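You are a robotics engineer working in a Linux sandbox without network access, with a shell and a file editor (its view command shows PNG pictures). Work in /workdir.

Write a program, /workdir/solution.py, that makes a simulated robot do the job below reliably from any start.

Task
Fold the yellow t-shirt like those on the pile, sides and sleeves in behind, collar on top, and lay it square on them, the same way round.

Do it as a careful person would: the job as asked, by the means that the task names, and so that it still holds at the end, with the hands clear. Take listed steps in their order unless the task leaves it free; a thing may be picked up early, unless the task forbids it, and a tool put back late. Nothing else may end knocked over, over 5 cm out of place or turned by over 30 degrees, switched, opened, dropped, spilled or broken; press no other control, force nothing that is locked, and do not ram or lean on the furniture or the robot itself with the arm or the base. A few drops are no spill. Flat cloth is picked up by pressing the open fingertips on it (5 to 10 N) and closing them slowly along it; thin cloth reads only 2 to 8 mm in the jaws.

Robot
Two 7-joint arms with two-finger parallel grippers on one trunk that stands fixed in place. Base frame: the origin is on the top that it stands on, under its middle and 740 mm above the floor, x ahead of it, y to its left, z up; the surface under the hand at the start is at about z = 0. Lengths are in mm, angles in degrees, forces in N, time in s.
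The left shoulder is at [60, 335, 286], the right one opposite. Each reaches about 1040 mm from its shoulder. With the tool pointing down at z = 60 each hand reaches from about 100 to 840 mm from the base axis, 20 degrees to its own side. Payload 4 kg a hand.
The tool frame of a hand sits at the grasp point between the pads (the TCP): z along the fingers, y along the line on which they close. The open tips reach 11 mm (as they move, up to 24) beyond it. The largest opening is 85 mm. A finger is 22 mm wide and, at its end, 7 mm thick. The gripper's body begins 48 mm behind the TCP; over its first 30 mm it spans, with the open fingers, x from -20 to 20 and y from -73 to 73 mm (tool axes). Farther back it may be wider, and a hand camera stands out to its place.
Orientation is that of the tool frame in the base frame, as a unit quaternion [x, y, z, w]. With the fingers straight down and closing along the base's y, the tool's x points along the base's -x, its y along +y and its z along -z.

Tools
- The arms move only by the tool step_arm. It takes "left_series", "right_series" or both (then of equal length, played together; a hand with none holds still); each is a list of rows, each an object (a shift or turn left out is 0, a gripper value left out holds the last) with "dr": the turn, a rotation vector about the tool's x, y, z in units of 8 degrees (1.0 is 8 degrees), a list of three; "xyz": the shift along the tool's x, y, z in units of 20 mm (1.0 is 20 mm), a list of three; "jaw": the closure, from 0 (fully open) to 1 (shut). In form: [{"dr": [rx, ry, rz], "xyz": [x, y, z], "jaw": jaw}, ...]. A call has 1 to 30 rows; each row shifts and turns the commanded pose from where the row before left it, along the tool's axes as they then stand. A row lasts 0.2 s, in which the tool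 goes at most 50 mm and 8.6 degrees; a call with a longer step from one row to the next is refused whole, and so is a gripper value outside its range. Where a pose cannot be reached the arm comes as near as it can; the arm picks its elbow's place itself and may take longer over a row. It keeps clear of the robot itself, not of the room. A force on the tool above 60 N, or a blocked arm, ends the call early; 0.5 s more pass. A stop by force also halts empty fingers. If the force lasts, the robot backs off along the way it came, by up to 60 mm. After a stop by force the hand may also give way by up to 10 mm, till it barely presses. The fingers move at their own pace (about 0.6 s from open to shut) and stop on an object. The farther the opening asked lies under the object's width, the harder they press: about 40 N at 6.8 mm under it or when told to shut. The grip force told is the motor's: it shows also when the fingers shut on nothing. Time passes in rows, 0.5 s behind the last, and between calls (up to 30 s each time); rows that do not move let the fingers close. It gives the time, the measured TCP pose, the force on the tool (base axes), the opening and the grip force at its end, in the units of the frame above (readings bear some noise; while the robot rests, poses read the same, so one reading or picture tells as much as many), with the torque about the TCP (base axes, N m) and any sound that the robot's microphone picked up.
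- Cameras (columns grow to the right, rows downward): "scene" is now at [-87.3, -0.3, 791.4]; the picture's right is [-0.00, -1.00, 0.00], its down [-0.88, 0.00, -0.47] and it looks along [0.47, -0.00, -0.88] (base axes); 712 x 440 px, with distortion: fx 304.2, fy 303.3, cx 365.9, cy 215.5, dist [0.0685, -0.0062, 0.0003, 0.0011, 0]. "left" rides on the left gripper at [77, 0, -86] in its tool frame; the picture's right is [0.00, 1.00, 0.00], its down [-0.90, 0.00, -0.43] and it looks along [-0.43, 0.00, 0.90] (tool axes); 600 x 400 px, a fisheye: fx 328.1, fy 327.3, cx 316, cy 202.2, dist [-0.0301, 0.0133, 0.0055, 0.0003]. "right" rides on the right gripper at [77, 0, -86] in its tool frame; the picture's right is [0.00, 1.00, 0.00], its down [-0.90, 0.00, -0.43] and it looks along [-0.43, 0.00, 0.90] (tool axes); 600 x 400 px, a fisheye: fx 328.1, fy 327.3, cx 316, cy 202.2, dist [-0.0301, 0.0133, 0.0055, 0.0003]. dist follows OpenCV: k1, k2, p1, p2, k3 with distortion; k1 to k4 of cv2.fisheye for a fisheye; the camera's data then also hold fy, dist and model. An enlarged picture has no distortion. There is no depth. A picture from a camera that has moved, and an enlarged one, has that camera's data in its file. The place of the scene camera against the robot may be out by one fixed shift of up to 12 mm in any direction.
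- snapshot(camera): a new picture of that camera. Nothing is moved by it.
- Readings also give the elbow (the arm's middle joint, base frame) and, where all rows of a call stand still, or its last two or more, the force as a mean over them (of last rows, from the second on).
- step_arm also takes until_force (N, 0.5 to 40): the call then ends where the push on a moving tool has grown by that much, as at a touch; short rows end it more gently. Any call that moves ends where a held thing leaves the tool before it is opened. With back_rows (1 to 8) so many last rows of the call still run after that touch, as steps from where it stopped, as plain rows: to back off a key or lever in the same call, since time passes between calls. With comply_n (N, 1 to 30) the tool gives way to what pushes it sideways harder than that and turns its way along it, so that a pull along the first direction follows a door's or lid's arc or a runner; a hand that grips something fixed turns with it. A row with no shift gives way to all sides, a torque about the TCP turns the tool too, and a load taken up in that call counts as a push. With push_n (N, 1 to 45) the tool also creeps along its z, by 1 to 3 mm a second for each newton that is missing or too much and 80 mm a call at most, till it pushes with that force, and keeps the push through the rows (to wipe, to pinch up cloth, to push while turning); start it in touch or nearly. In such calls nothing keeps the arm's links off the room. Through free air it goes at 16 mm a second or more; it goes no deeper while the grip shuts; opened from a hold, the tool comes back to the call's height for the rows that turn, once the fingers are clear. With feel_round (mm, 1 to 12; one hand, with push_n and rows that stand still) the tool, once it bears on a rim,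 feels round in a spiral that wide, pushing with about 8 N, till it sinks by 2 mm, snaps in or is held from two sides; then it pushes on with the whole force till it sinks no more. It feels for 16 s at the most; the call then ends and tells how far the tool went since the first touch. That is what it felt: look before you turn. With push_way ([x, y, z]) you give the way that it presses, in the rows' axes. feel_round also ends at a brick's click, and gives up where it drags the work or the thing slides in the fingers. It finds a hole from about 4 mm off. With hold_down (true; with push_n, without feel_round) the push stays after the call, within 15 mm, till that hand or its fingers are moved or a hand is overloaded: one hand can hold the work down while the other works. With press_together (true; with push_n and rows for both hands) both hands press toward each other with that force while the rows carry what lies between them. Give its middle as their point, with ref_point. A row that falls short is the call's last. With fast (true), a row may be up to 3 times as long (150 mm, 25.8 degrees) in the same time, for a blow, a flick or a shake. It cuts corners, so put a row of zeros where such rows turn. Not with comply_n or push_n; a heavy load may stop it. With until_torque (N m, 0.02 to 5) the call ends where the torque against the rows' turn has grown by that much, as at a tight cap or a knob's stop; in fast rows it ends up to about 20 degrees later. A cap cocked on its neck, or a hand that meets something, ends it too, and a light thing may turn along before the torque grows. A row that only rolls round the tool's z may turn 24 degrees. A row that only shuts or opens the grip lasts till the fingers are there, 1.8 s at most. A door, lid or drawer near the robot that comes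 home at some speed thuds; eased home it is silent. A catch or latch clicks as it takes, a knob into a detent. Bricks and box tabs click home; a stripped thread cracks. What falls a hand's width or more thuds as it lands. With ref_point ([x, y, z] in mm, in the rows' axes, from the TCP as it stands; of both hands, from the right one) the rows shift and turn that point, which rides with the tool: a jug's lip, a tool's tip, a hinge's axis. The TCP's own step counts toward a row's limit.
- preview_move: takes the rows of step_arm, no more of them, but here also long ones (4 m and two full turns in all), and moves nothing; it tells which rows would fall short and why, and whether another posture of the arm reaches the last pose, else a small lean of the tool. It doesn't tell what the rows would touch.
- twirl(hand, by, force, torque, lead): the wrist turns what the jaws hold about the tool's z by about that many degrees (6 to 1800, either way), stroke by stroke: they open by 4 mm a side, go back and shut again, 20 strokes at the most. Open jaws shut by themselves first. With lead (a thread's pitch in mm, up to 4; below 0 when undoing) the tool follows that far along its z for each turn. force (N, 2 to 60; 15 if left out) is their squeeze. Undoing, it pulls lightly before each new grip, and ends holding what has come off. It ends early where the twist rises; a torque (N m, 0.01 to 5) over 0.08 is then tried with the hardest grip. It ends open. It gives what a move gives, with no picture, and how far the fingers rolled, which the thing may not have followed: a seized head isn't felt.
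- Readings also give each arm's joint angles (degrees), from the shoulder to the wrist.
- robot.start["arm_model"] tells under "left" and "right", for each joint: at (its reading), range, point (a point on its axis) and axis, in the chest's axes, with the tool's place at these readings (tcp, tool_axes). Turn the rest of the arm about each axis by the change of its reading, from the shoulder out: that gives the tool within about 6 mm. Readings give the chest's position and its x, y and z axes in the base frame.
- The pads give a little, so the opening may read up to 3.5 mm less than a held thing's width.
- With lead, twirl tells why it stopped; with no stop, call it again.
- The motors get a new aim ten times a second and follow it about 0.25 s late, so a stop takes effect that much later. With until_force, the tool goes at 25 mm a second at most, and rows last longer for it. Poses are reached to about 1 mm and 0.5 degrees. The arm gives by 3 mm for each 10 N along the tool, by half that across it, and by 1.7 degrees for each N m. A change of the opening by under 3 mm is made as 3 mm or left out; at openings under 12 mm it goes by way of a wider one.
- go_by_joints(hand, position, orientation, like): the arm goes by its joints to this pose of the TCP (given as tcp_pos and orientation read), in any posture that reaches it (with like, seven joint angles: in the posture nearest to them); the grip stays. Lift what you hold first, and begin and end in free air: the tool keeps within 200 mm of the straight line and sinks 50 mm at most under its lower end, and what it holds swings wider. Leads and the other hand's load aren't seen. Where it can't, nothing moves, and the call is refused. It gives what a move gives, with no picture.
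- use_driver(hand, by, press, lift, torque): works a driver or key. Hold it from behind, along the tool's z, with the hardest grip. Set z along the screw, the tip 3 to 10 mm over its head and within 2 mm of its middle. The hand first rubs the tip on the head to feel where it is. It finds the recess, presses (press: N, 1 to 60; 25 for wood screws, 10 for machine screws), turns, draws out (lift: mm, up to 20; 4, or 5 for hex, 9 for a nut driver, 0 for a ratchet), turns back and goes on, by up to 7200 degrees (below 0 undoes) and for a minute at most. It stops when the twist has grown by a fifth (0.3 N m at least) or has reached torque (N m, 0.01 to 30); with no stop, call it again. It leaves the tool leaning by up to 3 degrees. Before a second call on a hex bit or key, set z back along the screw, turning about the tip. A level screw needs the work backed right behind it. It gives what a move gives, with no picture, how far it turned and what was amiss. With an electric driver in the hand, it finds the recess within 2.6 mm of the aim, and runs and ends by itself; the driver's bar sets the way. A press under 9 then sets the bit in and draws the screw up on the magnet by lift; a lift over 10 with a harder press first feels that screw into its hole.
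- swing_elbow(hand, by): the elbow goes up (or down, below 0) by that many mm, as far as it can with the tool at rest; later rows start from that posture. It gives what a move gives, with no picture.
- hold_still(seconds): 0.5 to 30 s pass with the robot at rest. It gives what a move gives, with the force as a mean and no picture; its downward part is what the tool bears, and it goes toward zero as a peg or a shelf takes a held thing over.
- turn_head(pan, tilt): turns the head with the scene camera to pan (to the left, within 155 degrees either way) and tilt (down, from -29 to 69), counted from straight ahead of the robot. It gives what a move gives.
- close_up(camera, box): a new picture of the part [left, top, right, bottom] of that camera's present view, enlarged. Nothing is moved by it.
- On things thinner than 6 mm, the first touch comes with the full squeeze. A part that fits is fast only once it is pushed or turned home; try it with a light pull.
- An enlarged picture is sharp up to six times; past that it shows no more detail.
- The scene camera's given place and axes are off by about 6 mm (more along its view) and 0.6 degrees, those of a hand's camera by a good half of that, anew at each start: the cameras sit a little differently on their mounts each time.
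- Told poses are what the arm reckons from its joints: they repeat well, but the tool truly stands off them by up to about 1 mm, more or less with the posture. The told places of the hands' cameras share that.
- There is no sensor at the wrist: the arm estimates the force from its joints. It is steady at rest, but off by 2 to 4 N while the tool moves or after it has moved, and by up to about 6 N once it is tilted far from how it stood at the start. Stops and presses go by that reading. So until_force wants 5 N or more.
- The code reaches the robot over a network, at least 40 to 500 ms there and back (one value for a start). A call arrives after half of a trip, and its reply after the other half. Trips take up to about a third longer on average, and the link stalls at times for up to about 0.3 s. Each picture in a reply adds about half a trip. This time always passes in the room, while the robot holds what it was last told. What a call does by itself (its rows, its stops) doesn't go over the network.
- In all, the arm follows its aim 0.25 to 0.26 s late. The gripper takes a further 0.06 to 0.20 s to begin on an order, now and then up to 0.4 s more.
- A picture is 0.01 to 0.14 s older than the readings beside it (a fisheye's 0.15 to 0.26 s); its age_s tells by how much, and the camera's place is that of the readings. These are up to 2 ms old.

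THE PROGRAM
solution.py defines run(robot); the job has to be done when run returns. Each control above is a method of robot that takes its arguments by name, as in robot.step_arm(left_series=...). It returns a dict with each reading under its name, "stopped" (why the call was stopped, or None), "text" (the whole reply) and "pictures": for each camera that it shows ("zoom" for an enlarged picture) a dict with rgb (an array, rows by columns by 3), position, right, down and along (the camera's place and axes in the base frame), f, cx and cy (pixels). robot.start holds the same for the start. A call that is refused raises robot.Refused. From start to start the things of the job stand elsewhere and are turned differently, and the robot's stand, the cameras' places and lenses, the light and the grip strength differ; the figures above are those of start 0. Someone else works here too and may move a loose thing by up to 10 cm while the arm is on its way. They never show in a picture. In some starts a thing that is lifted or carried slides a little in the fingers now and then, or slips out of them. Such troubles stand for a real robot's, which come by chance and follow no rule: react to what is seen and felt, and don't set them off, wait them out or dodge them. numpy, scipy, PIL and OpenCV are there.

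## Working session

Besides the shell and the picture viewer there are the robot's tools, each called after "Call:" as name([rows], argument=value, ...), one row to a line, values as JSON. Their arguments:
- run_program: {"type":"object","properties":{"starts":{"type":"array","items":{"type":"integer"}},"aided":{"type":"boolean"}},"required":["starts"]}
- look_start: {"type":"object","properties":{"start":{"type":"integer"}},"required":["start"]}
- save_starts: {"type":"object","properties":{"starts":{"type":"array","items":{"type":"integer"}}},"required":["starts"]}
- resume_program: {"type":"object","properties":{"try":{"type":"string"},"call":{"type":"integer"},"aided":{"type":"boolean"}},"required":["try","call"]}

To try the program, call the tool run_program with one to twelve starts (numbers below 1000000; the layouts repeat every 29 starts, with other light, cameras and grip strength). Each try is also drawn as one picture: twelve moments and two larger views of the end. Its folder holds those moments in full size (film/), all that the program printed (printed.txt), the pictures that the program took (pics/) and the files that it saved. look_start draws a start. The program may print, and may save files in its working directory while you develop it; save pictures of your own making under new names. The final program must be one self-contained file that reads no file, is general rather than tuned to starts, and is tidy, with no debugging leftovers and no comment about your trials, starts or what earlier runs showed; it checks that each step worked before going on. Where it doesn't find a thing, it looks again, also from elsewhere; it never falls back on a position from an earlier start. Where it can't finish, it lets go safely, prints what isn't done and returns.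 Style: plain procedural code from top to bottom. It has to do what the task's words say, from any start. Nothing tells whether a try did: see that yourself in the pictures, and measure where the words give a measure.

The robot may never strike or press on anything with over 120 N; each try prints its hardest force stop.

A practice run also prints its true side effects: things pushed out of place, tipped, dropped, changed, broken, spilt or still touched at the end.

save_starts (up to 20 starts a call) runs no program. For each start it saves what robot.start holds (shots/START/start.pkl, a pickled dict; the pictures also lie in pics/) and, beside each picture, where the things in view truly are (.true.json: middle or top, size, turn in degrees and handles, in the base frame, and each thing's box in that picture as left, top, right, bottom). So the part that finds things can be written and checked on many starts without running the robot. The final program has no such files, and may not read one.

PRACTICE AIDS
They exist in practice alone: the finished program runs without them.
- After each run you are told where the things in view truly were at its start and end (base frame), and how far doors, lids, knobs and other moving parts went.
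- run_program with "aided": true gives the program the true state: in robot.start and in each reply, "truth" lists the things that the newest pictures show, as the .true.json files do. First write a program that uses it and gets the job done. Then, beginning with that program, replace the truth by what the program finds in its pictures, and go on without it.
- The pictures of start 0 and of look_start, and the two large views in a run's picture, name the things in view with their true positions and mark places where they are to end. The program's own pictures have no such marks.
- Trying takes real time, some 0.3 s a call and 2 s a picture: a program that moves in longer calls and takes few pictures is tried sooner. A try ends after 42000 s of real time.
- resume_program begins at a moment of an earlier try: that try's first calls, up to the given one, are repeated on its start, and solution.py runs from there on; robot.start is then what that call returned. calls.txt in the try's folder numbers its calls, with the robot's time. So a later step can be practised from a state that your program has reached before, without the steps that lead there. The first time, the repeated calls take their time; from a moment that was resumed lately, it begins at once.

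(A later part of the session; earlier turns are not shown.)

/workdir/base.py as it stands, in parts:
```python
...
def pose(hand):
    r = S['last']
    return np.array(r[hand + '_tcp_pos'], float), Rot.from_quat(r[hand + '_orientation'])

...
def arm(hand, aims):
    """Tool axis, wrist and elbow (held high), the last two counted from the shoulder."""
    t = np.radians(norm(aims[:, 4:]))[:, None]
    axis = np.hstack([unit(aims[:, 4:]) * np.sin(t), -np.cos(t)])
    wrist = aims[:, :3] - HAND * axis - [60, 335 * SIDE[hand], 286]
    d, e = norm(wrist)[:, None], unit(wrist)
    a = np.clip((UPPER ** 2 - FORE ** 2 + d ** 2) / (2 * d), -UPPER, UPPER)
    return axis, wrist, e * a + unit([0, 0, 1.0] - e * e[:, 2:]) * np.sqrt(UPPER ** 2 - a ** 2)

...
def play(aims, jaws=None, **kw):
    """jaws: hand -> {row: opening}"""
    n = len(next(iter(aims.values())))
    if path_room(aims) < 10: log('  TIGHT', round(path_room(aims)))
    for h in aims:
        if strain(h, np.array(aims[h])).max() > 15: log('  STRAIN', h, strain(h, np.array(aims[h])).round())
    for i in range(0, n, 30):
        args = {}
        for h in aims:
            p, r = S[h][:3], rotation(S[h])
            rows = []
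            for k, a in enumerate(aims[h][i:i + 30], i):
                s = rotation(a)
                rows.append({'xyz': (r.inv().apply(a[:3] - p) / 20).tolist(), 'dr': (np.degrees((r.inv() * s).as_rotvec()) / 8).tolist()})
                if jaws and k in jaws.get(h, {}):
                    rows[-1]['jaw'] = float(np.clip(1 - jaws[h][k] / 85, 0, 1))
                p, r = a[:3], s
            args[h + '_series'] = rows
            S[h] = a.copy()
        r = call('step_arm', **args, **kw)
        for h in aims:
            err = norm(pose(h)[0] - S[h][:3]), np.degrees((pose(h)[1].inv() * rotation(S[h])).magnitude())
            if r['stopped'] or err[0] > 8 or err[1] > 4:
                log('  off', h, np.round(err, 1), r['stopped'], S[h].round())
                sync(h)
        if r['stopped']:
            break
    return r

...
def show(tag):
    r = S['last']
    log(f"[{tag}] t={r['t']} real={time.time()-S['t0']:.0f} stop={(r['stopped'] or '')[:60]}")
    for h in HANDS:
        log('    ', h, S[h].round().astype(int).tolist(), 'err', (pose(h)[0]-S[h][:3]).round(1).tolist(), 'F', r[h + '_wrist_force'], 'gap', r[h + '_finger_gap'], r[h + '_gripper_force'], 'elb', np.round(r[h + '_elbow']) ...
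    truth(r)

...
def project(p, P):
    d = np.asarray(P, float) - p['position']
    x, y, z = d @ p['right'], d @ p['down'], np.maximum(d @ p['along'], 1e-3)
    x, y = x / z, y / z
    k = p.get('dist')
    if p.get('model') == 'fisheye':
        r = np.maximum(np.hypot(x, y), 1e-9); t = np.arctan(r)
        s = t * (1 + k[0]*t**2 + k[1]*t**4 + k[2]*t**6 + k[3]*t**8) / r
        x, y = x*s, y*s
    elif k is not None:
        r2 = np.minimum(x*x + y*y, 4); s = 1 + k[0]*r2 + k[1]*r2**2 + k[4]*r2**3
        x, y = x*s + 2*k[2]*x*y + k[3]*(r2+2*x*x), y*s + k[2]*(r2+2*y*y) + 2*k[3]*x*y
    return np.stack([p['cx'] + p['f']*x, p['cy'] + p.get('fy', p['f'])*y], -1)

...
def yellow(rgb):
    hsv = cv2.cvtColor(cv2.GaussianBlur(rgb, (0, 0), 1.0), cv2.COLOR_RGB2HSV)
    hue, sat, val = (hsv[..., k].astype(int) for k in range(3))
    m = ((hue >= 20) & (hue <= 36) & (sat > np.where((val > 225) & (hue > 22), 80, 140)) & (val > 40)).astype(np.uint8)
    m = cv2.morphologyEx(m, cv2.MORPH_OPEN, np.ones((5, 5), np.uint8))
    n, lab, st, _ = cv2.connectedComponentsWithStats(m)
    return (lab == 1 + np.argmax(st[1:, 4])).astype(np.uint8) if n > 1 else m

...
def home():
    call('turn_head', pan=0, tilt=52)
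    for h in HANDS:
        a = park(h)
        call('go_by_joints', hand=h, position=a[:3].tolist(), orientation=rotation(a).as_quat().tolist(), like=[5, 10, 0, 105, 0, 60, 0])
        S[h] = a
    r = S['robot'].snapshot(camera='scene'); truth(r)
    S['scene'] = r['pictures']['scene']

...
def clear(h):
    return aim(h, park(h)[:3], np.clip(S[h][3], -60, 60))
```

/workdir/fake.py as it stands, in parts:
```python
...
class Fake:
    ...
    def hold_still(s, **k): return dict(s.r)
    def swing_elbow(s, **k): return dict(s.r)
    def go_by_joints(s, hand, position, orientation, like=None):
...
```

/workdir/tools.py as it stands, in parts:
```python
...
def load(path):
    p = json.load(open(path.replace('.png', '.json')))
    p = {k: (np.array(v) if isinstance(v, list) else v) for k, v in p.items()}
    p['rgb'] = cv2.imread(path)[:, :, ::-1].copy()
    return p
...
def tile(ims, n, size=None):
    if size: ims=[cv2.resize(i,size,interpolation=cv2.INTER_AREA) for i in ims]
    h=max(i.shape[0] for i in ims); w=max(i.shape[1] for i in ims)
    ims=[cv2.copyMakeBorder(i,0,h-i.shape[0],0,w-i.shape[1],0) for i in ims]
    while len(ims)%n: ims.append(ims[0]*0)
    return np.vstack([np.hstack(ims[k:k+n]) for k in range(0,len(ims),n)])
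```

```bash
cd /workdir; cp base.py base_009.py; cp exp.py exp_009.py; cat > motion.py <<'E'
import time
import numpy as np
import cv2
from scipy.spatial.transform import Rotation as Rot

S = {}
DOWN = Rot.from_quat([0, 1, 0, 0])
SIDE = {'left': 1, 'right': -1}
HANDS = ('left', 'right')
UPPER, FORE, HAND, TIP = 421.0, 314.0, 310.0, 24.0
UP = np.array([0, 0, 1, 0, 0, 0.0])
# Balls (x, y, z, radius) in the tool's axes that enclose fingers, knuckles, palm, camera and wrist.
HAND_BALLS = np.array([[0, 18, 0, 22], [0, -18, 0, 22], [0, 46, -62, 24], [0, -46, -62, 24], [0, 0, -110, 45],
                       [68, 0, -90, 28], [0, 0, -170, 46], [0, 0, -240, 48], [0, 0, -HAND, 54.0]])
RADII = np.r_[HAND_BALLS[:, 3], [50] * 4]
POSTS = np.array([[0, 0, 55], [60, 335, 60], [60, -335, 60.0]])


class Trouble(Exception):
    """A step did not work."""


def log(*a):
    with open('log.txt', 'a') as f, np.printoptions(precision=1, suppress=True, linewidth=200):
        print(*a, file=f)


def show(tag):
    r = S['last']
    log(f"[{tag}] t={r['t']} real={time.time()-S['t0']:.0f} stop={(r['stopped'] or '')[:60]}")
    for h in HANDS:
        log('    ', h, S[h].round().astype(int).tolist(), 'F', r[h + '_wrist_force'], 'gap', r[h + '_finger_gap'], 'elb', np.round(r[h + '_elbow']).astype(int).tolist(), 'J', np.round(r[h + '_joint angles']).astype(int).tolist())


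def truth(r):
    for th in r.get('truth', []) or []:
        log('     T', th['name'][:12], {k: th[k] for k in th if k not in ('name', 'box', 'size', 'tilt')})


def unit(v):
    v = np.asarray(v, float)
    return v / np.maximum(np.linalg.norm(v, axis=-1, keepdims=True), 1e-9)


def norm(v):
    return np.linalg.norm(v, axis=-1)


def wrap(a):
    return (a + 180) % 360 - 180


def bearing(v):
    return np.degrees(np.arctan2(v[1], v[0]))


def heading(a):
    return np.stack([np.cos(np.radians(a)), np.sin(np.radians(a))], -1)


def left_of(v):
    return np.array([-v[1], v[0]])


def other(hand):
    return HANDS[1 - HANDS.index(hand)]


def call(name, **kw):
    S['last'] = getattr(S['robot'], name)(**kw)
    return S['last']


def pose(hand):
    r = S['last']
    return np.array(r[hand + '_tcp_pos'], float), Rot.from_quat(r[hand + '_orientation'])


# An aim is [x, y, z, yaw, lean_x, lean_y]: yaw is the bearing of the camera's side, the lean swings the tips that way.
def rotation(a):
    a = np.radians(a)
    zero = 0 * a[..., 0]
    lean = Rot.from_rotvec(np.stack([a[..., 5], -a[..., 4], zero], -1))
    return lean * Rot.from_rotvec(np.stack([zero, zero, a[..., 3] + np.pi], -1)) * DOWN


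def tool_axis(aims):
    t = np.radians(norm(aims[..., 4:]))[..., None]
    return np.concatenate([unit(aims[..., 4:]) * np.sin(t), -np.cos(t)], -1)


def tips(a):
    return a[:3] + TIP * tool_axis(a)


def sync(hand):
    """Takes the hand's measured pose as its aim."""
    p, r = pose(hand)
    z = r.apply([0, 0, 1.0])
    lean = unit(z[:2]) * np.degrees(np.arccos(np.clip(-z[2], -1, 1)))
    yaw = bearing((Rot.from_rotvec(np.radians([lean[1], -lean[0], 0])).inv() * r).apply([1.0, 0, 0]))
    mid = S[hand][3] if hand in S else 0
    S[hand] = np.array([*p, wrap(yaw - mid) + mid, *lean])


def arm(hand, aims):
    """Tool axis, wrist and elbow (held high), the last two counted from the shoulder."""
    axis = tool_axis(aims)
    wrist = aims[:, :3] - HAND * axis - [60, 335 * SIDE[hand], 286]
    d, e = norm(wrist)[:, None], unit(wrist)
    a = np.clip((UPPER ** 2 - FORE ** 2 + d ** 2) / (2 * d), -UPPER, UPPER)
    return axis, wrist, e * a + unit([0, 0, 1.0] - e * e[:, 2:]) * np.sqrt(UPPER ** 2 - a ** 2)


def strain(hand, aims):
    """By how much each aim lies outside what the arm reaches with ease."""
    axis, wrist, elbow = arm(hand, aims)
    bend = np.degrees(np.arccos(np.clip(np.sum((wrist - elbow) * axis, axis=1) / FORE, -1, 1)))
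    d = norm(wrist)
    over = [266 - d, d - 690, 4 * (bend - 105), 110 - wrist[:, 0], (wrist[:, 1] - 5) * (hand == 'left')]
    return np.maximum(0, over).sum(0)


def balls(hand, aims):
    c = aims[:, None, :3] + HAND_BALLS[:, :3] @ rotation(aims).as_matrix().transpose(0, 2, 1)
    _, wrist, elbow = arm(hand, aims)
    return np.concatenate([c, c[:, -1:] + (elbow - wrist)[:, None] * np.linspace(.25, 1, 4)[:, None]], 1)


def room(a, b):
    """Free space between two arms' balls."""
    return (norm(a[..., :, None, :] - b[..., None, :, :]) - RADII[:, None] - RADII).min((-1, -2))


def post_room(c):
    """Free space between a hand and the robot's mast and arm bases."""
    return (norm(c[:, :9, None, :2] - POSTS[:, :2]) - RADII[:9, None] - POSTS[:, 2]).min((1, 2))


def path_room(aims):
    return room(*(balls(h, np.array(aims.get(h, [S[h]]))) for h in HANDS)).min()


def aim(hand, p, yaw=None, lean=(0, 0), at_tips=False):
    """The aim at this point that leans as nearly as asked as the arm's reach allows."""
    g = np.arange(-70, 71, 2.0)
    extra = np.stack(np.meshgrid(g, g), -1).reshape(-1, 2)
    aims = np.tile(np.array([*p, S[hand][3] if yaw is None else yaw, *lean], float), (len(extra), 1))
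    aims[:, 4:] += extra
    if at_tips:
        aims[:, :3] -= TIP * tool_axis(aims)
    return aims[np.argmin(norm(extra) + 2 * strain(hand, aims))]


def line(goals, start=None, step=48.0, turn=8.2):
    """Rows of aims that lead each hand through its goals."""
    cur = {h: (start or S)[h] for h in goals}
    out = {h: [] for h in goals}
    for k in range(len(next(iter(goals.values())))):
        d = {h: goals[h][k] - cur[h] for h in goals}
        n = max(1, int(np.ceil(max(max(norm(v[:3]) / step, norm(v[3:]) / turn) for v in d.values()))))
        for h in goals:
            out[h] += [cur[h] + d[h] * i / n for i in range(1, n + 1)]
            cur[h] = goals[h][k]
    return out


def play(aims, gaps=None, strict=True):
    """Runs rows of aims; gaps gives the jaws' opening from a row on."""
    if path_room(aims) < 10: log('  TIGHT', round(path_room(aims)))
    for h in aims:
        if strain(h, np.array(aims[h])).max() > 15: log('  STRAIN', h, strain(h, np.array(aims[h])).max().round())
        if post_room(balls(h, np.array(aims[h]))).min() < 0: log('  POST', h, post_room(balls(h, np.array(aims[h]))).min().round())
    for i in range(0, len(next(iter(aims.values()))), 30):
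        series = {}
        for h in aims:
            rows = series[h + '_series'] = []
            for k, a in enumerate(aims[h][i:i + 30], i):
                back = rotation(S[h]).inv()
                rows.append({'xyz': (back.apply(a[:3] - S[h][:3]) / 20).tolist(),
                             'dr': (np.degrees((back * rotation(a)).as_rotvec()) / 8).tolist()})
                if gaps and k in gaps:
                    rows[-1]['jaw'] = float(np.clip(1 - gaps[k] / 85, 0, 1))
                S[h] = a.copy()
        stopped = call('step_arm', **series)['stopped']
        short = max(norm(pose(h)[0] - S[h][:3]) for h in aims)
        askew = max(np.degrees((pose(h)[1].inv() * rotation(S[h])).magnitude()) for h in aims)
        if stopped or short > 8 or askew > 4:
            log('  OFF', round(short), round(askew), stopped, S['last']['text'][:400].replace('\n', ' | '))
            for h in aims:
                sync(h)
            if strict and (stopped or short > 25):
                raise Trouble(stopped or 'a hand fell short of its aim')
            if stopped:
                return


def move(goals, gap=None, step=48.0, strict=True):
    play(line(goals, step=step), None if gap is None else {0: gap}, strict)


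def travel(goals, gap=None):
    """Both hands go together where they stay clear of each other, else one after the other."""
    paths = line({h: [a] for h, a in goals.items()})
    if len(goals) == 2 and path_room(paths) < 10:
        first = max(HANDS, key=lambda h: min(path_room({h: paths[h]}), path_room({**paths, h: [goals[h]]})))
        move({first: [goals[first]]}, gap)
    move({h: [a] for h, a in goals.items()}, gap)


def raise_elbows(hands):
    for h in hands:
        low = arm(h, S[h][None])[2][0, 2] + 286 - S['last'][h + '_elbow'][2]
        if low > 18:
            log('  elbow', h, S['last'][h + '_elbow'], round(low))
            try:
                call('swing_elbow', hand=h, by=float(low))
            except S['robot'].Refused as e:
                log('  refused', e)
            log('  elbow now', S['last'][h + '_elbow'], S['last']['t'], pose(h)[0] - S[h][:3])


def rest(hand, yaw=0):
    return aim(hand, [470, 290, 260] if hand == 'left' else [470, -400, 260], yaw)


def home():
    for h in HANDS:
        a = rest(h)
        call('go_by_joints', hand=h, position=a[:3].tolist(), orientation=rotation(a).as_quat().tolist(), like=[5, 10, 0, 105, 0, 60, 0])
        S[h] = a


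def tip_reach(gap):
    """How far the fingertips reach beyond the TCP at this opening."""
    return TIP - 57.15 * (1 - np.sqrt(1 - (gap / 114.3 - 0.0924) ** 2))


def plan_pinch(grips, slack=40):
    """grips: hand -> (spot, bearing across the jaws' line, turn that follows). Gives the aims and how awkward they are."""
    options = {}
    for h, (spot, across, then) in grips.items():
        k, off, lean = (g.ravel() for g in np.meshgrid(np.arange(-3, 4), np.linspace(-slack, slack, 9), np.arange(-45, 46, 5.0)))
        yaw, mid = across + 180 * k + off, -40 * SIDE[h]
        aims = np.column_stack([np.tile([*spot, 25], (len(k), 1)), yaw, heading(across + off) * lean[:, None]])
        cost = abs(off) + 0.5 * abs(lean) + 0.025 * lean ** 2 + 0.12 * abs(yaw - S[h][3])
        cost += 2 * strain(h, aims) + 2 * strain(h, aims + 80 * UP)
        cost += 3 * np.maximum(0, np.maximum(abs(yaw - mid), abs(yaw + then - mid)) - 135)
        cost += 0.25 * np.maximum(0, SIDE[h] * (yaw + then)) + 4 * np.maximum(0, 10 - post_room(balls(h, aims)))
        best = np.argsort(cost)[:250]
        options[h] = aims[best], cost[best]
    (la, lc), (ra, rc) = (options.get(h, (S[h][None], np.zeros(1))) for h in HANDS)
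    cost = lc[:, None] + rc + 6 * np.maximum(0, 25 - room(balls('left', la)[:, None], balls('right', ra)[None]))
    i, j = np.unravel_index(np.argmin(cost), cost.shape)
    return {h: a for h, a in zip(HANDS, (la[i], ra[j])) if h in grips}, cost[i, j]
E
cat > sight.py <<'E'


# One half of the flat shirt's outline: (across from the middle, along from the hem).
HALF = np.array([[157, 0], [160, 246], [200, 235], [254, 320], [144, 389], [69, 423], [54, 437], [25, 427.0]])
X1, Y1 = 700, 650


def project(p, P):
    """Pixels at which the picture p shows the points P."""
    d = np.asarray(P, float) - p['position']
    z = np.maximum(d @ p['along'], 1e-3)
    x, y, k = d @ p['right'] / z, d @ p['down'] / z, p.get('dist')
    if p.get('model') == 'fisheye':
        r = np.maximum(np.hypot(x, y), 1e-9)
        t = np.arctan(r)
        s = t * (1 + k[0] * t ** 2 + k[1] * t ** 4 + k[2] * t ** 6 + k[3] * t ** 8) / r
        x, y = x * s, y * s
    elif k is not None:
        r2 = np.minimum(x * x + y * y, 4)
        s = 1 + k[0] * r2 + k[1] * r2 ** 2 + k[4] * r2 ** 3
        x, y = x * s + 2 * k[2] * x * y + k[3] * (r2 + 2 * x * x), y * s + k[2] * (r2 + 2 * y * y) + 2 * k[3] * x * y
    return np.stack([p['cx'] + p['f'] * x, p['cy'] + p.get('fy', p['f']) * y], -1)


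def colours(p, X, Y, Z):
    uv = project(p, np.stack(np.broadcast_arrays(X, Y, Z), -1)).astype(np.float32)
    return cv2.remap(p['rgb'], uv[..., 0], uv[..., 1], cv2.INTER_LINEAR)


def top_view(p, z=4.0):
    """The level z as seen from straight above, a pixel to the millimetre."""
    return colours(p, X1 - np.arange(750.)[:, None], Y1 - np.arange(1300.), z)


def sample(image, P):
    P = np.asarray(P, np.float32)
    return cv2.remap(image, Y1 - P[..., 1], X1 - P[..., 0], cv2.INTER_LINEAR)


def is_yellow(rgb):
    hue, sat, val = cv2.cvtColor(cv2.GaussianBlur(rgb, (0, 0), 1.0), cv2.COLOR_RGB2HSV).astype(int).transpose(2, 0, 1)
    return (hue >= 20) & (hue <= 36) & (sat > np.where((val > 225) & (hue > 22), 80, 140)) & (val > 40)


def chroma(rgb):
    c = np.log(cv2.GaussianBlur(rgb, (0, 0), 1.5) + np.float32(8))
    return c[..., ::2] - c[..., 1:2]


def largest(mask, k=5):
    mask = cv2.morphologyEx(mask.astype(np.uint8), cv2.MORPH_OPEN, np.ones((k, k), np.uint8))
    n, labels, stats, _ = cv2.connectedComponentsWithStats(mask)
    return (labels == 1 + np.argmax(stats[1:, 4])).astype(np.uint8) if n > 1 else mask


def filled(mask):
    contours = cv2.findContours(mask, cv2.RETR_EXTERNAL, cv2.CHAIN_APPROX_NONE)[0]
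    return cv2.drawContours(np.zeros_like(mask), contours, -1, 1, -1)


def points(mask):
    r, c = np.nonzero(mask)
    return np.stack([X1 - r, Y1 - c], 1).astype(float)


def outline(mask):
    """The border's points, with the shape on their left."""
    c = max(cv2.findContours(mask, cv2.RETR_EXTERNAL, cv2.CHAIN_APPROX_NONE)[0], key=len)[:, 0]
    return np.stack([X1 - c[:, 1], Y1 - c[:, 0]], 1).astype(float)


def table_edge(p):
    """x of the table's far edge."""
    view = top_view(p, 0)[:X1 - 330, Y1 - 250:Y1 + 180]
    rows = np.nanmedian(np.where(is_yellow(view)[..., None], np.nan, chroma(view)), axis=1)
    return X1 - 4 - np.nanargmax(norm(rows[8:] - rows[:-8]))


def frame(pts, axis, span):
    """Measures a shape that lies roughly along axis, by the first span mm of its sides."""
    for _ in range(3):
        u, v = pts @ left_of(axis), pts @ axis
        rows = np.percentile(v, 1) + np.arange(25, min(span, np.ptp(v) - 20), 8)
        sides = np.array([np.percentile(u[abs(v - r) < 3], [0.5, 99.5]) for r in rows])
        mid, half = sides.mean(1), len(rows) // 2
        slope = np.median((mid[-half:] - mid[:half]) / (rows[-half:] - rows[:half]))
        centre, width = np.median(mid), np.median(np.diff(sides))
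        near = np.median([v[abs(u - centre - c * width) < 3].min() for c in np.linspace(-.35, .35, 9)])
        origin = near * axis + centre * left_of(axis)
        axis = unit(axis + slope * left_of(axis))
    return {'origin': origin, 'axis': axis, 'width': width, 'length': np.percentile(v, 99.9) - near}


def local(f, pts):
    """(to the left, along) in a measured shape's own axes."""
    return (pts - f['origin']) @ np.array([left_of(f['axis']), f['axis']]).T


def world(f, uv):
    return f['origin'] + np.asarray(uv, float) @ np.array([left_of(f['axis']), f['axis']])


def find_pile(p, z=36.0):
    """The pile's top shirt: the largest even patch of colour that is neither table, grey nor yellow. Measured from its folded end."""
    view = top_view(p, z)
    c, free = chroma(view), ~is_yellow(view) & (view.max(2) > 45)
    free[:int(X1 - S['edge'] - 10)] = free[X1 - 120:] = False
    free &= norm(c) > 0.3
    if free.sum() < 20000:
        return None
    rims = c[free & (norm(c - np.median(c[free], 0)) < 0.12)]
    wood = S.setdefault('wood', np.median(rims, 0))
    patch = largest(free & (norm(c - wood) > 0.3), 25)
    if patch.sum() < 15000:
        return None
    top = np.median(c[patch > 0], 0)
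    pts = points(filled(largest(free & (norm(c - top) < 0.5 * norm(top - wood)), 7)))
    pile = frame(pts, np.array([-1.0, 0]), 180)
    return pile if len(pts) > 0.85 * pile['width'] * pile['length'] and 150 < pile['width'] < pile['length'] else None


def straight_edges(mask):
    """The long straight runs of the outline."""
    o = outline(mask)
    n, runs = len(o), []
    free = np.ones(n, bool)
    while len(runs) < 5:
        found = []
        for i in range(0, n, 8):
            for j in ((i + 70) % n, (i + 130) % n):
                if free[i] and free[j]:
                    on = np.roll((abs((o - o[i]) @ left_of(unit(o[j] - o[i]))) < 6) & free, -i)
                    found.append((i + np.arange(-np.argmin(on[::-1]), max(1, np.argmin(on)))) % n)
        run = max(found, key=lambda r: norm(o[r[0]] - o[r[-1]]), default=[0])
        if norm(o[run[0]] - o[run[-1]]) < 150:
            break
        free[run] = False
        runs.append(o[run])
    return runs


def stitching(view, run):
    """How much darker, in per cent, a seam is that runs just inside this edge."""
    smooth = cv2.blur(run, (1, 21))
    across = sample(view[..., :2].sum(2, dtype=np.float32), smooth[:, None] + np.arange(4, 34)[:, None] * left_of(unit(run[-1] - run[0])))
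    parts = np.array([part.mean(0) / part.mean() for part in np.array_split(across, len(run) // 35)])
    return 100 * np.median((np.minimum(parts[:, :-10], parts[:, 10:]) - parts[:, 5:-5]).max(1))


def farthest(pts, way):
    s = pts @ unit(way)
    return pts[s > s.max() - 2].mean(0)


def corner(pts, point, inset=16):
    """Where to pinch a corner, and the way into the cloth from there."""
    inward = unit(pts[norm(pts - point) < 45].mean(0) - point)
    return point + inward * inset, inward


def find_hem(shirt, expected=None):
    """The hem's two ends, with the cloth on the left of the way from the first to the second."""
    runs = straight_edges(shirt['mask'])
    scores = [stitching(shirt['view'], r) + 5 * (expected is not None and norm(r.mean(0) - expected) < 80) for r in runs]
    log('  edges', [(r[0].tolist(), r[-1].tolist(), round(float(s), 1)) for r, s in zip(runs, scores)])
    if max(scores, default=0) < 5:
        return None
    run, pts = runs[np.argmax(scores)], shirt['points']
    way = unit(run[-1] - run[0])
    return [farthest(pts[norm(pts - end) < 75], sign * way - left_of(way)) for end, sign in ((run[0], -1), (run[-1], 1))]


def register(p, spot, z, spread=40.0, reach=30):
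    """By how much a hand's camera sees the cloth round this spot shifted against the scene camera, and how well the two agree."""
    def patch(picture, half):
        g = half - np.arange(2. * half)
        return colours(picture, spot[0] + g[:, None], spot[1] + g, z)
    half = int(2.25 * spread)
    near, g = patch(p, half), np.arange(-half, half)
    weight = np.exp(-(g[:, None] ** 2 + g ** 2) / (2 * spread ** 2))
    weight *= cv2.erode((cv2.GaussianBlur(near, (0, 0), 1.5).max(2) > 60).astype(np.uint8), np.ones((7, 7), np.uint8))
    seen = (2.0 * is_yellow(near) - 1) * weight / max(weight.sum(), 1)
    wide = 2.0 * is_yellow(patch(S['picture'], half + reach)) - 1
    score = cv2.matchTemplate(wide.astype(np.float32), seen.astype(np.float32), cv2.TM_CCORR)
    g = np.arange(-reach, reach + 1)
    i, j = np.unravel_index(np.argmax(score - 2e-5 * (g[:, None] ** 2 + g ** 2)), score.shape)
    return np.array([g[i], g[j]], float), score[i, j]


def see_shirt(p, z=4.0):
    view = top_view(p, z)
    cloth = largest(is_yellow(view))
    mask = filled(cloth)
    c = chroma(view)
    return {'view': view, 'mask': mask, 'points': points(mask), 'face up': np.sum((mask > cloth) & (c[..., 1] > c[..., 0] + 0.1)) > 250}
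E
cat > t4.py <<'E'
exec(open('motion.py').read()+open('sight.py').read())
from tools import load
import glob,re,ast
np.set_printoptions(suppress=True,linewidth=220,precision=1)
log=print
for d in sorted(glob.glob('runs/009*')):
    S.clear()
    p=load(sorted(glob.glob(d+'/pics/*scene.png'))[1]); S['edge']=table_edge(p)
    pile=find_pile(p)
    print(d,S['edge'],pile, S['wood'].round(2).tolist())
    for f in sorted(glob.glob(d+'/pics/*zoom.png')):
        sh=see_shirt(load(f)); h=find_hem(sh); print('    ',sh['face up'],h, h and round(norm(h[0]-h[1])))
E
python t4.py 2>&1 | cut -c1-330
```

```text
runs/009_start0 559 {'origin': array([ 451.3, -376.1]), 'axis': array([-1., -0.]), 'width': np.float64(177.43165962700866), 'length': np.float64(214.79722292836658)} [0.23999999463558197, -0.23000000417232513]
  edges [([227.0, 73.0], [254.0, -87.0], -1.7)]
     False None None
  edges [([569.0, -28.0], [463.0, 215.0], 14.1), ([462.0, 215.0], [225.0, 126.0], 0.9), ([183.0, 161.0], [186.0, -53.0], 0.0), ([224.0, -130.0], [380.0, -167.0], 1.2)]
     False [array([565. , -53.6]), array([464.3, 213.9])] 286
  edges [([474.0, 217.0], [195.0, 173.0], 15.3), ([179.0, 180.0], [195.0, -82.0], 0.7), ([199.0, -128.0], [436.0, -201.0], -0.1), ([526.0, -23.0], [474.0, 216.0], 1.3)]
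     False [array([471.1, 221.6]), array([175. , 178.5])] 299
runs/009_start1 564 {'origin': array([ 454.1, -323.6]), 'axis': array([-1., -0.]), 'width': np.float64(178.66139925459984), 'length': np.float64(213.52696426715815)} [0.25, -0.28999999165534973]
  edges [([103.0, 90.0], [195.0, -68.0], -0.6)]
     False None None
  edges [([187.0, 186.0], [194.0, -117.0], 0.6), ([570.0, 28.0], [456.0, 256.0], 8.8), ([455.0, 256.0], [228.0, 156.0], 0.2), ([395.0, -126.0], [569.0, -24.0], 0.4), ([209.0, -114.0], [390.0, -177.0], 0.4)]
     False [array([571.8, -16.4]), array([455.1, 255.2])] 296
  edges [([477.0, 237.0], [195.0, 198.0], 11.9), ([190.0, -104.0], [439.0, -183.0], 0.4), ([184.0, 198.0], [204.0, -54.0], 0.5), ([529.0, -4.0], [478.0, 236.0], 0.6), ([442.0, -192.0], [568.0, -106.0], 0.9)]
     False [array([474. , 241.6]), array([175.5, 193.9])] 302
runs/009_start12 516 {'origin': array([ 411.1, -316.7]), 'axis': array([-1. , -0.1]), 'width': np.float64(184.2650975595673), 'length': np.float64(216.87435254657356)} [0.30000001192092896, -0.3100000023841858]
  edges []
     False None None
  edges [([531.0, -26.0], [404.0, 244.0], 7.8), ([135.0, 122.0], [129.0, -126.0], 2.2), ([403.0, 244.0], [175.0, 148.0], 0.3), ([319.0, -120.0], [530.0, -26.0], 2.6)]
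     False [array([530.2, -24.6]), array([403.5, 243.3])] 296
  edges [([424.0, 235.0], [132.0, 193.0], 12.0), ([133.0, 192.0], [155.0, -69.0], 0.8), ([490.0, -5.0], [437.0, 242.0], 0.5)]
     False [array([436.8, 240.8]), array([132.6, 195.9])] 308
runs/009_start15 555 {'origin': array([ 444.9, -376.9]), 'axis': array([-1., -0.]), 'width': np.float64(180.8281073780776), 'length': np.float64(216.04932219719433)} [0.23000000417232513, -0.25]
  edges [([295.0, 100.0], [267.0, -70.0], -2.4)]
     False None None
  edges [([570.0, -58.0], [482.0, 196.0], 10.5), ([481.0, 196.0], [231.0, 129.0], 0.5), ([174.0, 97.0], [177.0, -136.0], -0.1), ([389.0, -120.0], [569.0, -58.0], 0.8)]
     False [array([577.3, -54.8]), array([482. , 195.3])] 268
  edges [([477.0, 236.0], [161.0, 172.0], 12.1), ([187.0, -143.0], [447.0, -194.0], 1.0), ([161.0, 171.0], [199.0, -80.0], 0.2), ([535.0, -6.0], [477.0, 235.0], 0.8), ([548.0, -142.0], [557.0, 8.0], 1.6)]
     False [array([473.1, 240.6]), array([161.9, 174.1])] 318
runs/009_start18 513 {'origin': array([ 404.9, -432. ]), 'axis': array([-1., -0.]), 'width': np.float64(180.05032327890166), 'length': np.float64(217.77517482735055)} [0.23999999463558197, -0.3400000035762787]
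  edges [([127.0, 122.0], [120.0, -68.0], -2.8)]
     False None None
  edges [([129.0, 145.0], [138.0, -137.0], 0.2), ([418.0, 232.0], [179.0, 142.0], 0.4), ([143.0, -135.0], [351.0, -196.0], 1.0), ([514.0, 49.0], [418.0, 231.0], 10.7), ([350.0, -152.0], [516.0, -49.0], 0.8)]
     False [array([517., -24.]), array([415.2, 232.4])] 276
  edges [([421.0, 225.0], [124.0, 176.0], 13.7), ([123.0, 176.0], [145.0, -84.0], 0.1), ([480.0, -14.0], [421.0, 224.0], 1.2), ([157.0, -135.0], [391.0, -202.0], 0.3)]
     False [array([417.1, 231.3]), array([119. , 174.5])] 303
runs/009_start2 513 {'origin': array([ 411.2, -430.3]), 'axis': array([-1., -0.]), 'width': np.float64(184.16362392436963), 'length': np.float64(219.3800034109947)} [0.2199999988079071, -0.25999999046325684]
  edges [([91.0, -27.0], [190.0, -152.0], -1.3)]
     False None None
  edges [([529.0, -31.0], [399.0, 229.0], 13.5), ([128.0, 162.0], [121.0, -126.0], -0.7), ([398.0, 229.0], [169.0, 133.0], 0.3), ([336.0, -133.0], [513.0, -53.0], 12.7), ([173.0, -121.0], [332.0, -161.0], 0.4)]
     False [array([528.9, -27.8]), array([396. , 228.8])] 289
  edges [([424.0, 216.0], [118.0, 162.0], 15.2), ([118.0, 161.0], [144.0, -105.0], 1.0), ([486.0, -23.0], [424.0, 215.0], 1.3), ([188.0, -144.0], [426.0, -123.0], 1.0)]
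     False [array([420.4, 220.1]), array([120. , 166.8])] 305
runs/009_start22 569 {'origin': array([ 464. , -285.7]), 'axis': array([-1., -0.]), 'width': np.float64(178.9580753823032), 'length': np.float64(216.82013417826664)} [0.23999999463558197, -0.2800000011920929]
  edges [([229.0, 211.0], [203.0, 31.0], -1.8)]
     False None None
  edges [([179.0, 241.0], [190.0, -60.0], 2.0), ([459.0, 306.0], [228.0, 210.0], 0.3), ([572.0, 95.0], [459.0, 305.0], 13.5), ([407.0, -80.0], [572.0, 22.0], 1.3), ([211.0, -60.0], [391.0, -110.0], 1.8)]
     False [array([571.5,  24.3]), array([455.1, 309.2])] 308
  edges [([162.0, -35.0], [442.0, -139.0], 0.5), ([465.0, 295.0], [194.0, 241.0], 14.1), ([175.0, 251.0], [199.0, -2.0], -0.1), ([534.0, 54.0], [466.0, 294.0], 1.5), ([447.0, -145.0], [572.0, -50.0], 1.4)]
     False [array([462.1, 297.2]), array([174.2, 248.8])] 292
runs/009_start3 577 {'origin': array([ 468.8, -280.1]), 'axis': array([-1., -0.]), 'width': np.float64(178.02963909051772), 'length': np.float64(217.35360559111004)} [0.2199999988079071, -0.30000001192092896]
  edges [([226.0, 264.0], [229.0, 78.0], -1.9)]
     False None None
  edges [([182.0, 242.0], [203.0, -71.0], -1.4), ([469.0, 316.0], [236.0, 213.0], 0.3), ([585.0, 95.0], [469.0, 315.0], 8.8), ([416.0, -71.0], [596.0, 47.0], 0.4), ([213.0, -66.0], [418.0, -117.0], -0.3)]
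     False [array([598.4,  54. ]), array([466.2, 316.4])] 294
  edges [([490.0, 286.0], [178.0, 221.0], 12.2), ([210.0, -87.0], [457.0, -130.0], 1.0), ([178.0, 220.0], [214.0, -27.0], 0.7), ([552.0, 46.0], [490.0, 285.0], 0.8)]
     False [array([486.5, 294. ]), array([179.4, 229.9])] 314
runs/009_start4 515 {'origin': array([ 408.3, -437. ]), 'axis': array([-1.,  0.]), 'width': np.float64(181.2685780987019), 'length': np.float64(218.4665816839744)} [0.23999999463558197, -0.23999999463558197]
  edges [([102.0, 2.0], [148.0, -162.0], -0.6)]
     False None None
  edges [([133.0, 177.0], [123.0, -131.0], 0.4), ([522.0, -10.0], [397.0, 236.0], 10.1), ([396.0, 236.0], [170.0, 145.0], 0.1), ([122.0, -132.0], [337.0, -209.0], 0.8), ([330.0, -156.0], [524.0, -36.0], 0.4)]
     False [array([530.8, -24.4]), array([394.7, 235.9])] 294
  edges [([436.0, 170.0], [150.0, 173.0], 1.0), ([272.0, -139.0], [526.0, -119.0], 0.6), ([131.0, 187.0], [147.0, -35.0], 1.3), ([470.0, -36.0], [436.0, 169.0], 0.7)]
     False None None
runs/009_start5 554 {'origin': array([ 445.9, -378.9]), 'axis': array([-1., -0.]), 'width': np.float64(181.326824036812), 'length': np.float64(217.90939963584668)} [0.25, -0.23999999463558197]
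  edges [([175.0, 116.0], [153.0, -73.0], -2.3)]
     False None None
  edges [([472.0, 222.0], [228.0, 136.0], 0.1), ([173.0, 112.0], [174.0, -131.0], 0.1), ([558.0, 28.0], [473.0, 221.0], 11.1), ([395.0, -150.0], [555.0, -73.0], 0.9), ([237.0, -142.0], [390.0, -170.0], 1.8)]
     False [array([556.5, -44.2]), array([469.2, 223.1])] 281
  edges [([455.0, 239.0], [164.0, 171.0], 10.2), ([177.0, -129.0], [462.0, -189.0], 1.2), ([163.0, 171.0], [209.0, -82.0], 0.8), ([547.0, 6.0], [475.0, 235.0], 1.1), ([544.0, -141.0], [550.0, 9.0], 2.0)]
     False [array([480.9, 231.9]), array([161.8, 169.1])] 325
runs/009_start7 577 {'origin': array([ 466.9, -271.9]), 'axis': array([-1., -0.]), 'width': np.float64(179.6093571029117), 'length': np.float64(219.81214694346497)} [0.23999999463558197, -0.27000001072883606]
  edges [([218.0, 230.0], [259.0, 72.0], -2.3)]
     False None None
  edges [([195.0, 253.0], [185.0, -63.0], -0.6), ([593.0, 54.0], [483.0, 294.0], 10.0), ([482.0, 294.0], [239.0, 217.0], 0.6), ([206.0, -56.0], [399.0, -83.0], 0.9), ([383.0, -20.0], [543.0, 19.0], 0.5)]
     False [array([602.3,  49.4]), array([480.2, 294.7])] 274
  edges [([518.0, 293.0], [189.0, 241.0], 14.7), ([216.0, -77.0], [473.0, -152.0], 2.8), ([190.0, 240.0], [223.0, -16.0], 0.6), ([568.0, 47.0], [518.0, 292.0], 0.9)]
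     False [array([513.4, 299.1]), array([190. , 245.5])] 328
runs/009_start9 509 {'origin': array([ 400., -331.]), 'axis': array([-1., -0.]), 'width': np.float64(182.30113214911282), 'length': np.float64(216.31914351820976)} [0.25, -0.2800000011920929]
  edges [([143.0, 221.0], [146.0, 34.0], -2.0)]
     False None None
  edges [([418.0, 240.0], [169.0, 155.0], 0.3), ([512.0, 36.0], [419.0, 239.0], 9.5), ([126.0, 154.0], [135.0, -65.0], 0.1), ([345.0, -113.0], [509.0, -38.0], 1.3), ([171.0, -111.0], [331.0, -158.0], 0.3)]
     False [array([509.9, -31.8]), array([413.5, 245.3])] 293
  edges [([414.0, 240.0], [136.0, 202.0], 12.2), ([122.0, 204.0], [141.0, -54.0], -0.2), ([472.0, 2.0], [415.0, 239.0], 1.0), ([157.0, -102.0], [380.0, -187.0], 0.7), ([382.0, -190.0], [512.0, -101.0], 1.1)]
     False [array([409.1, 247.2]), array([118. , 202.6])] 294
```

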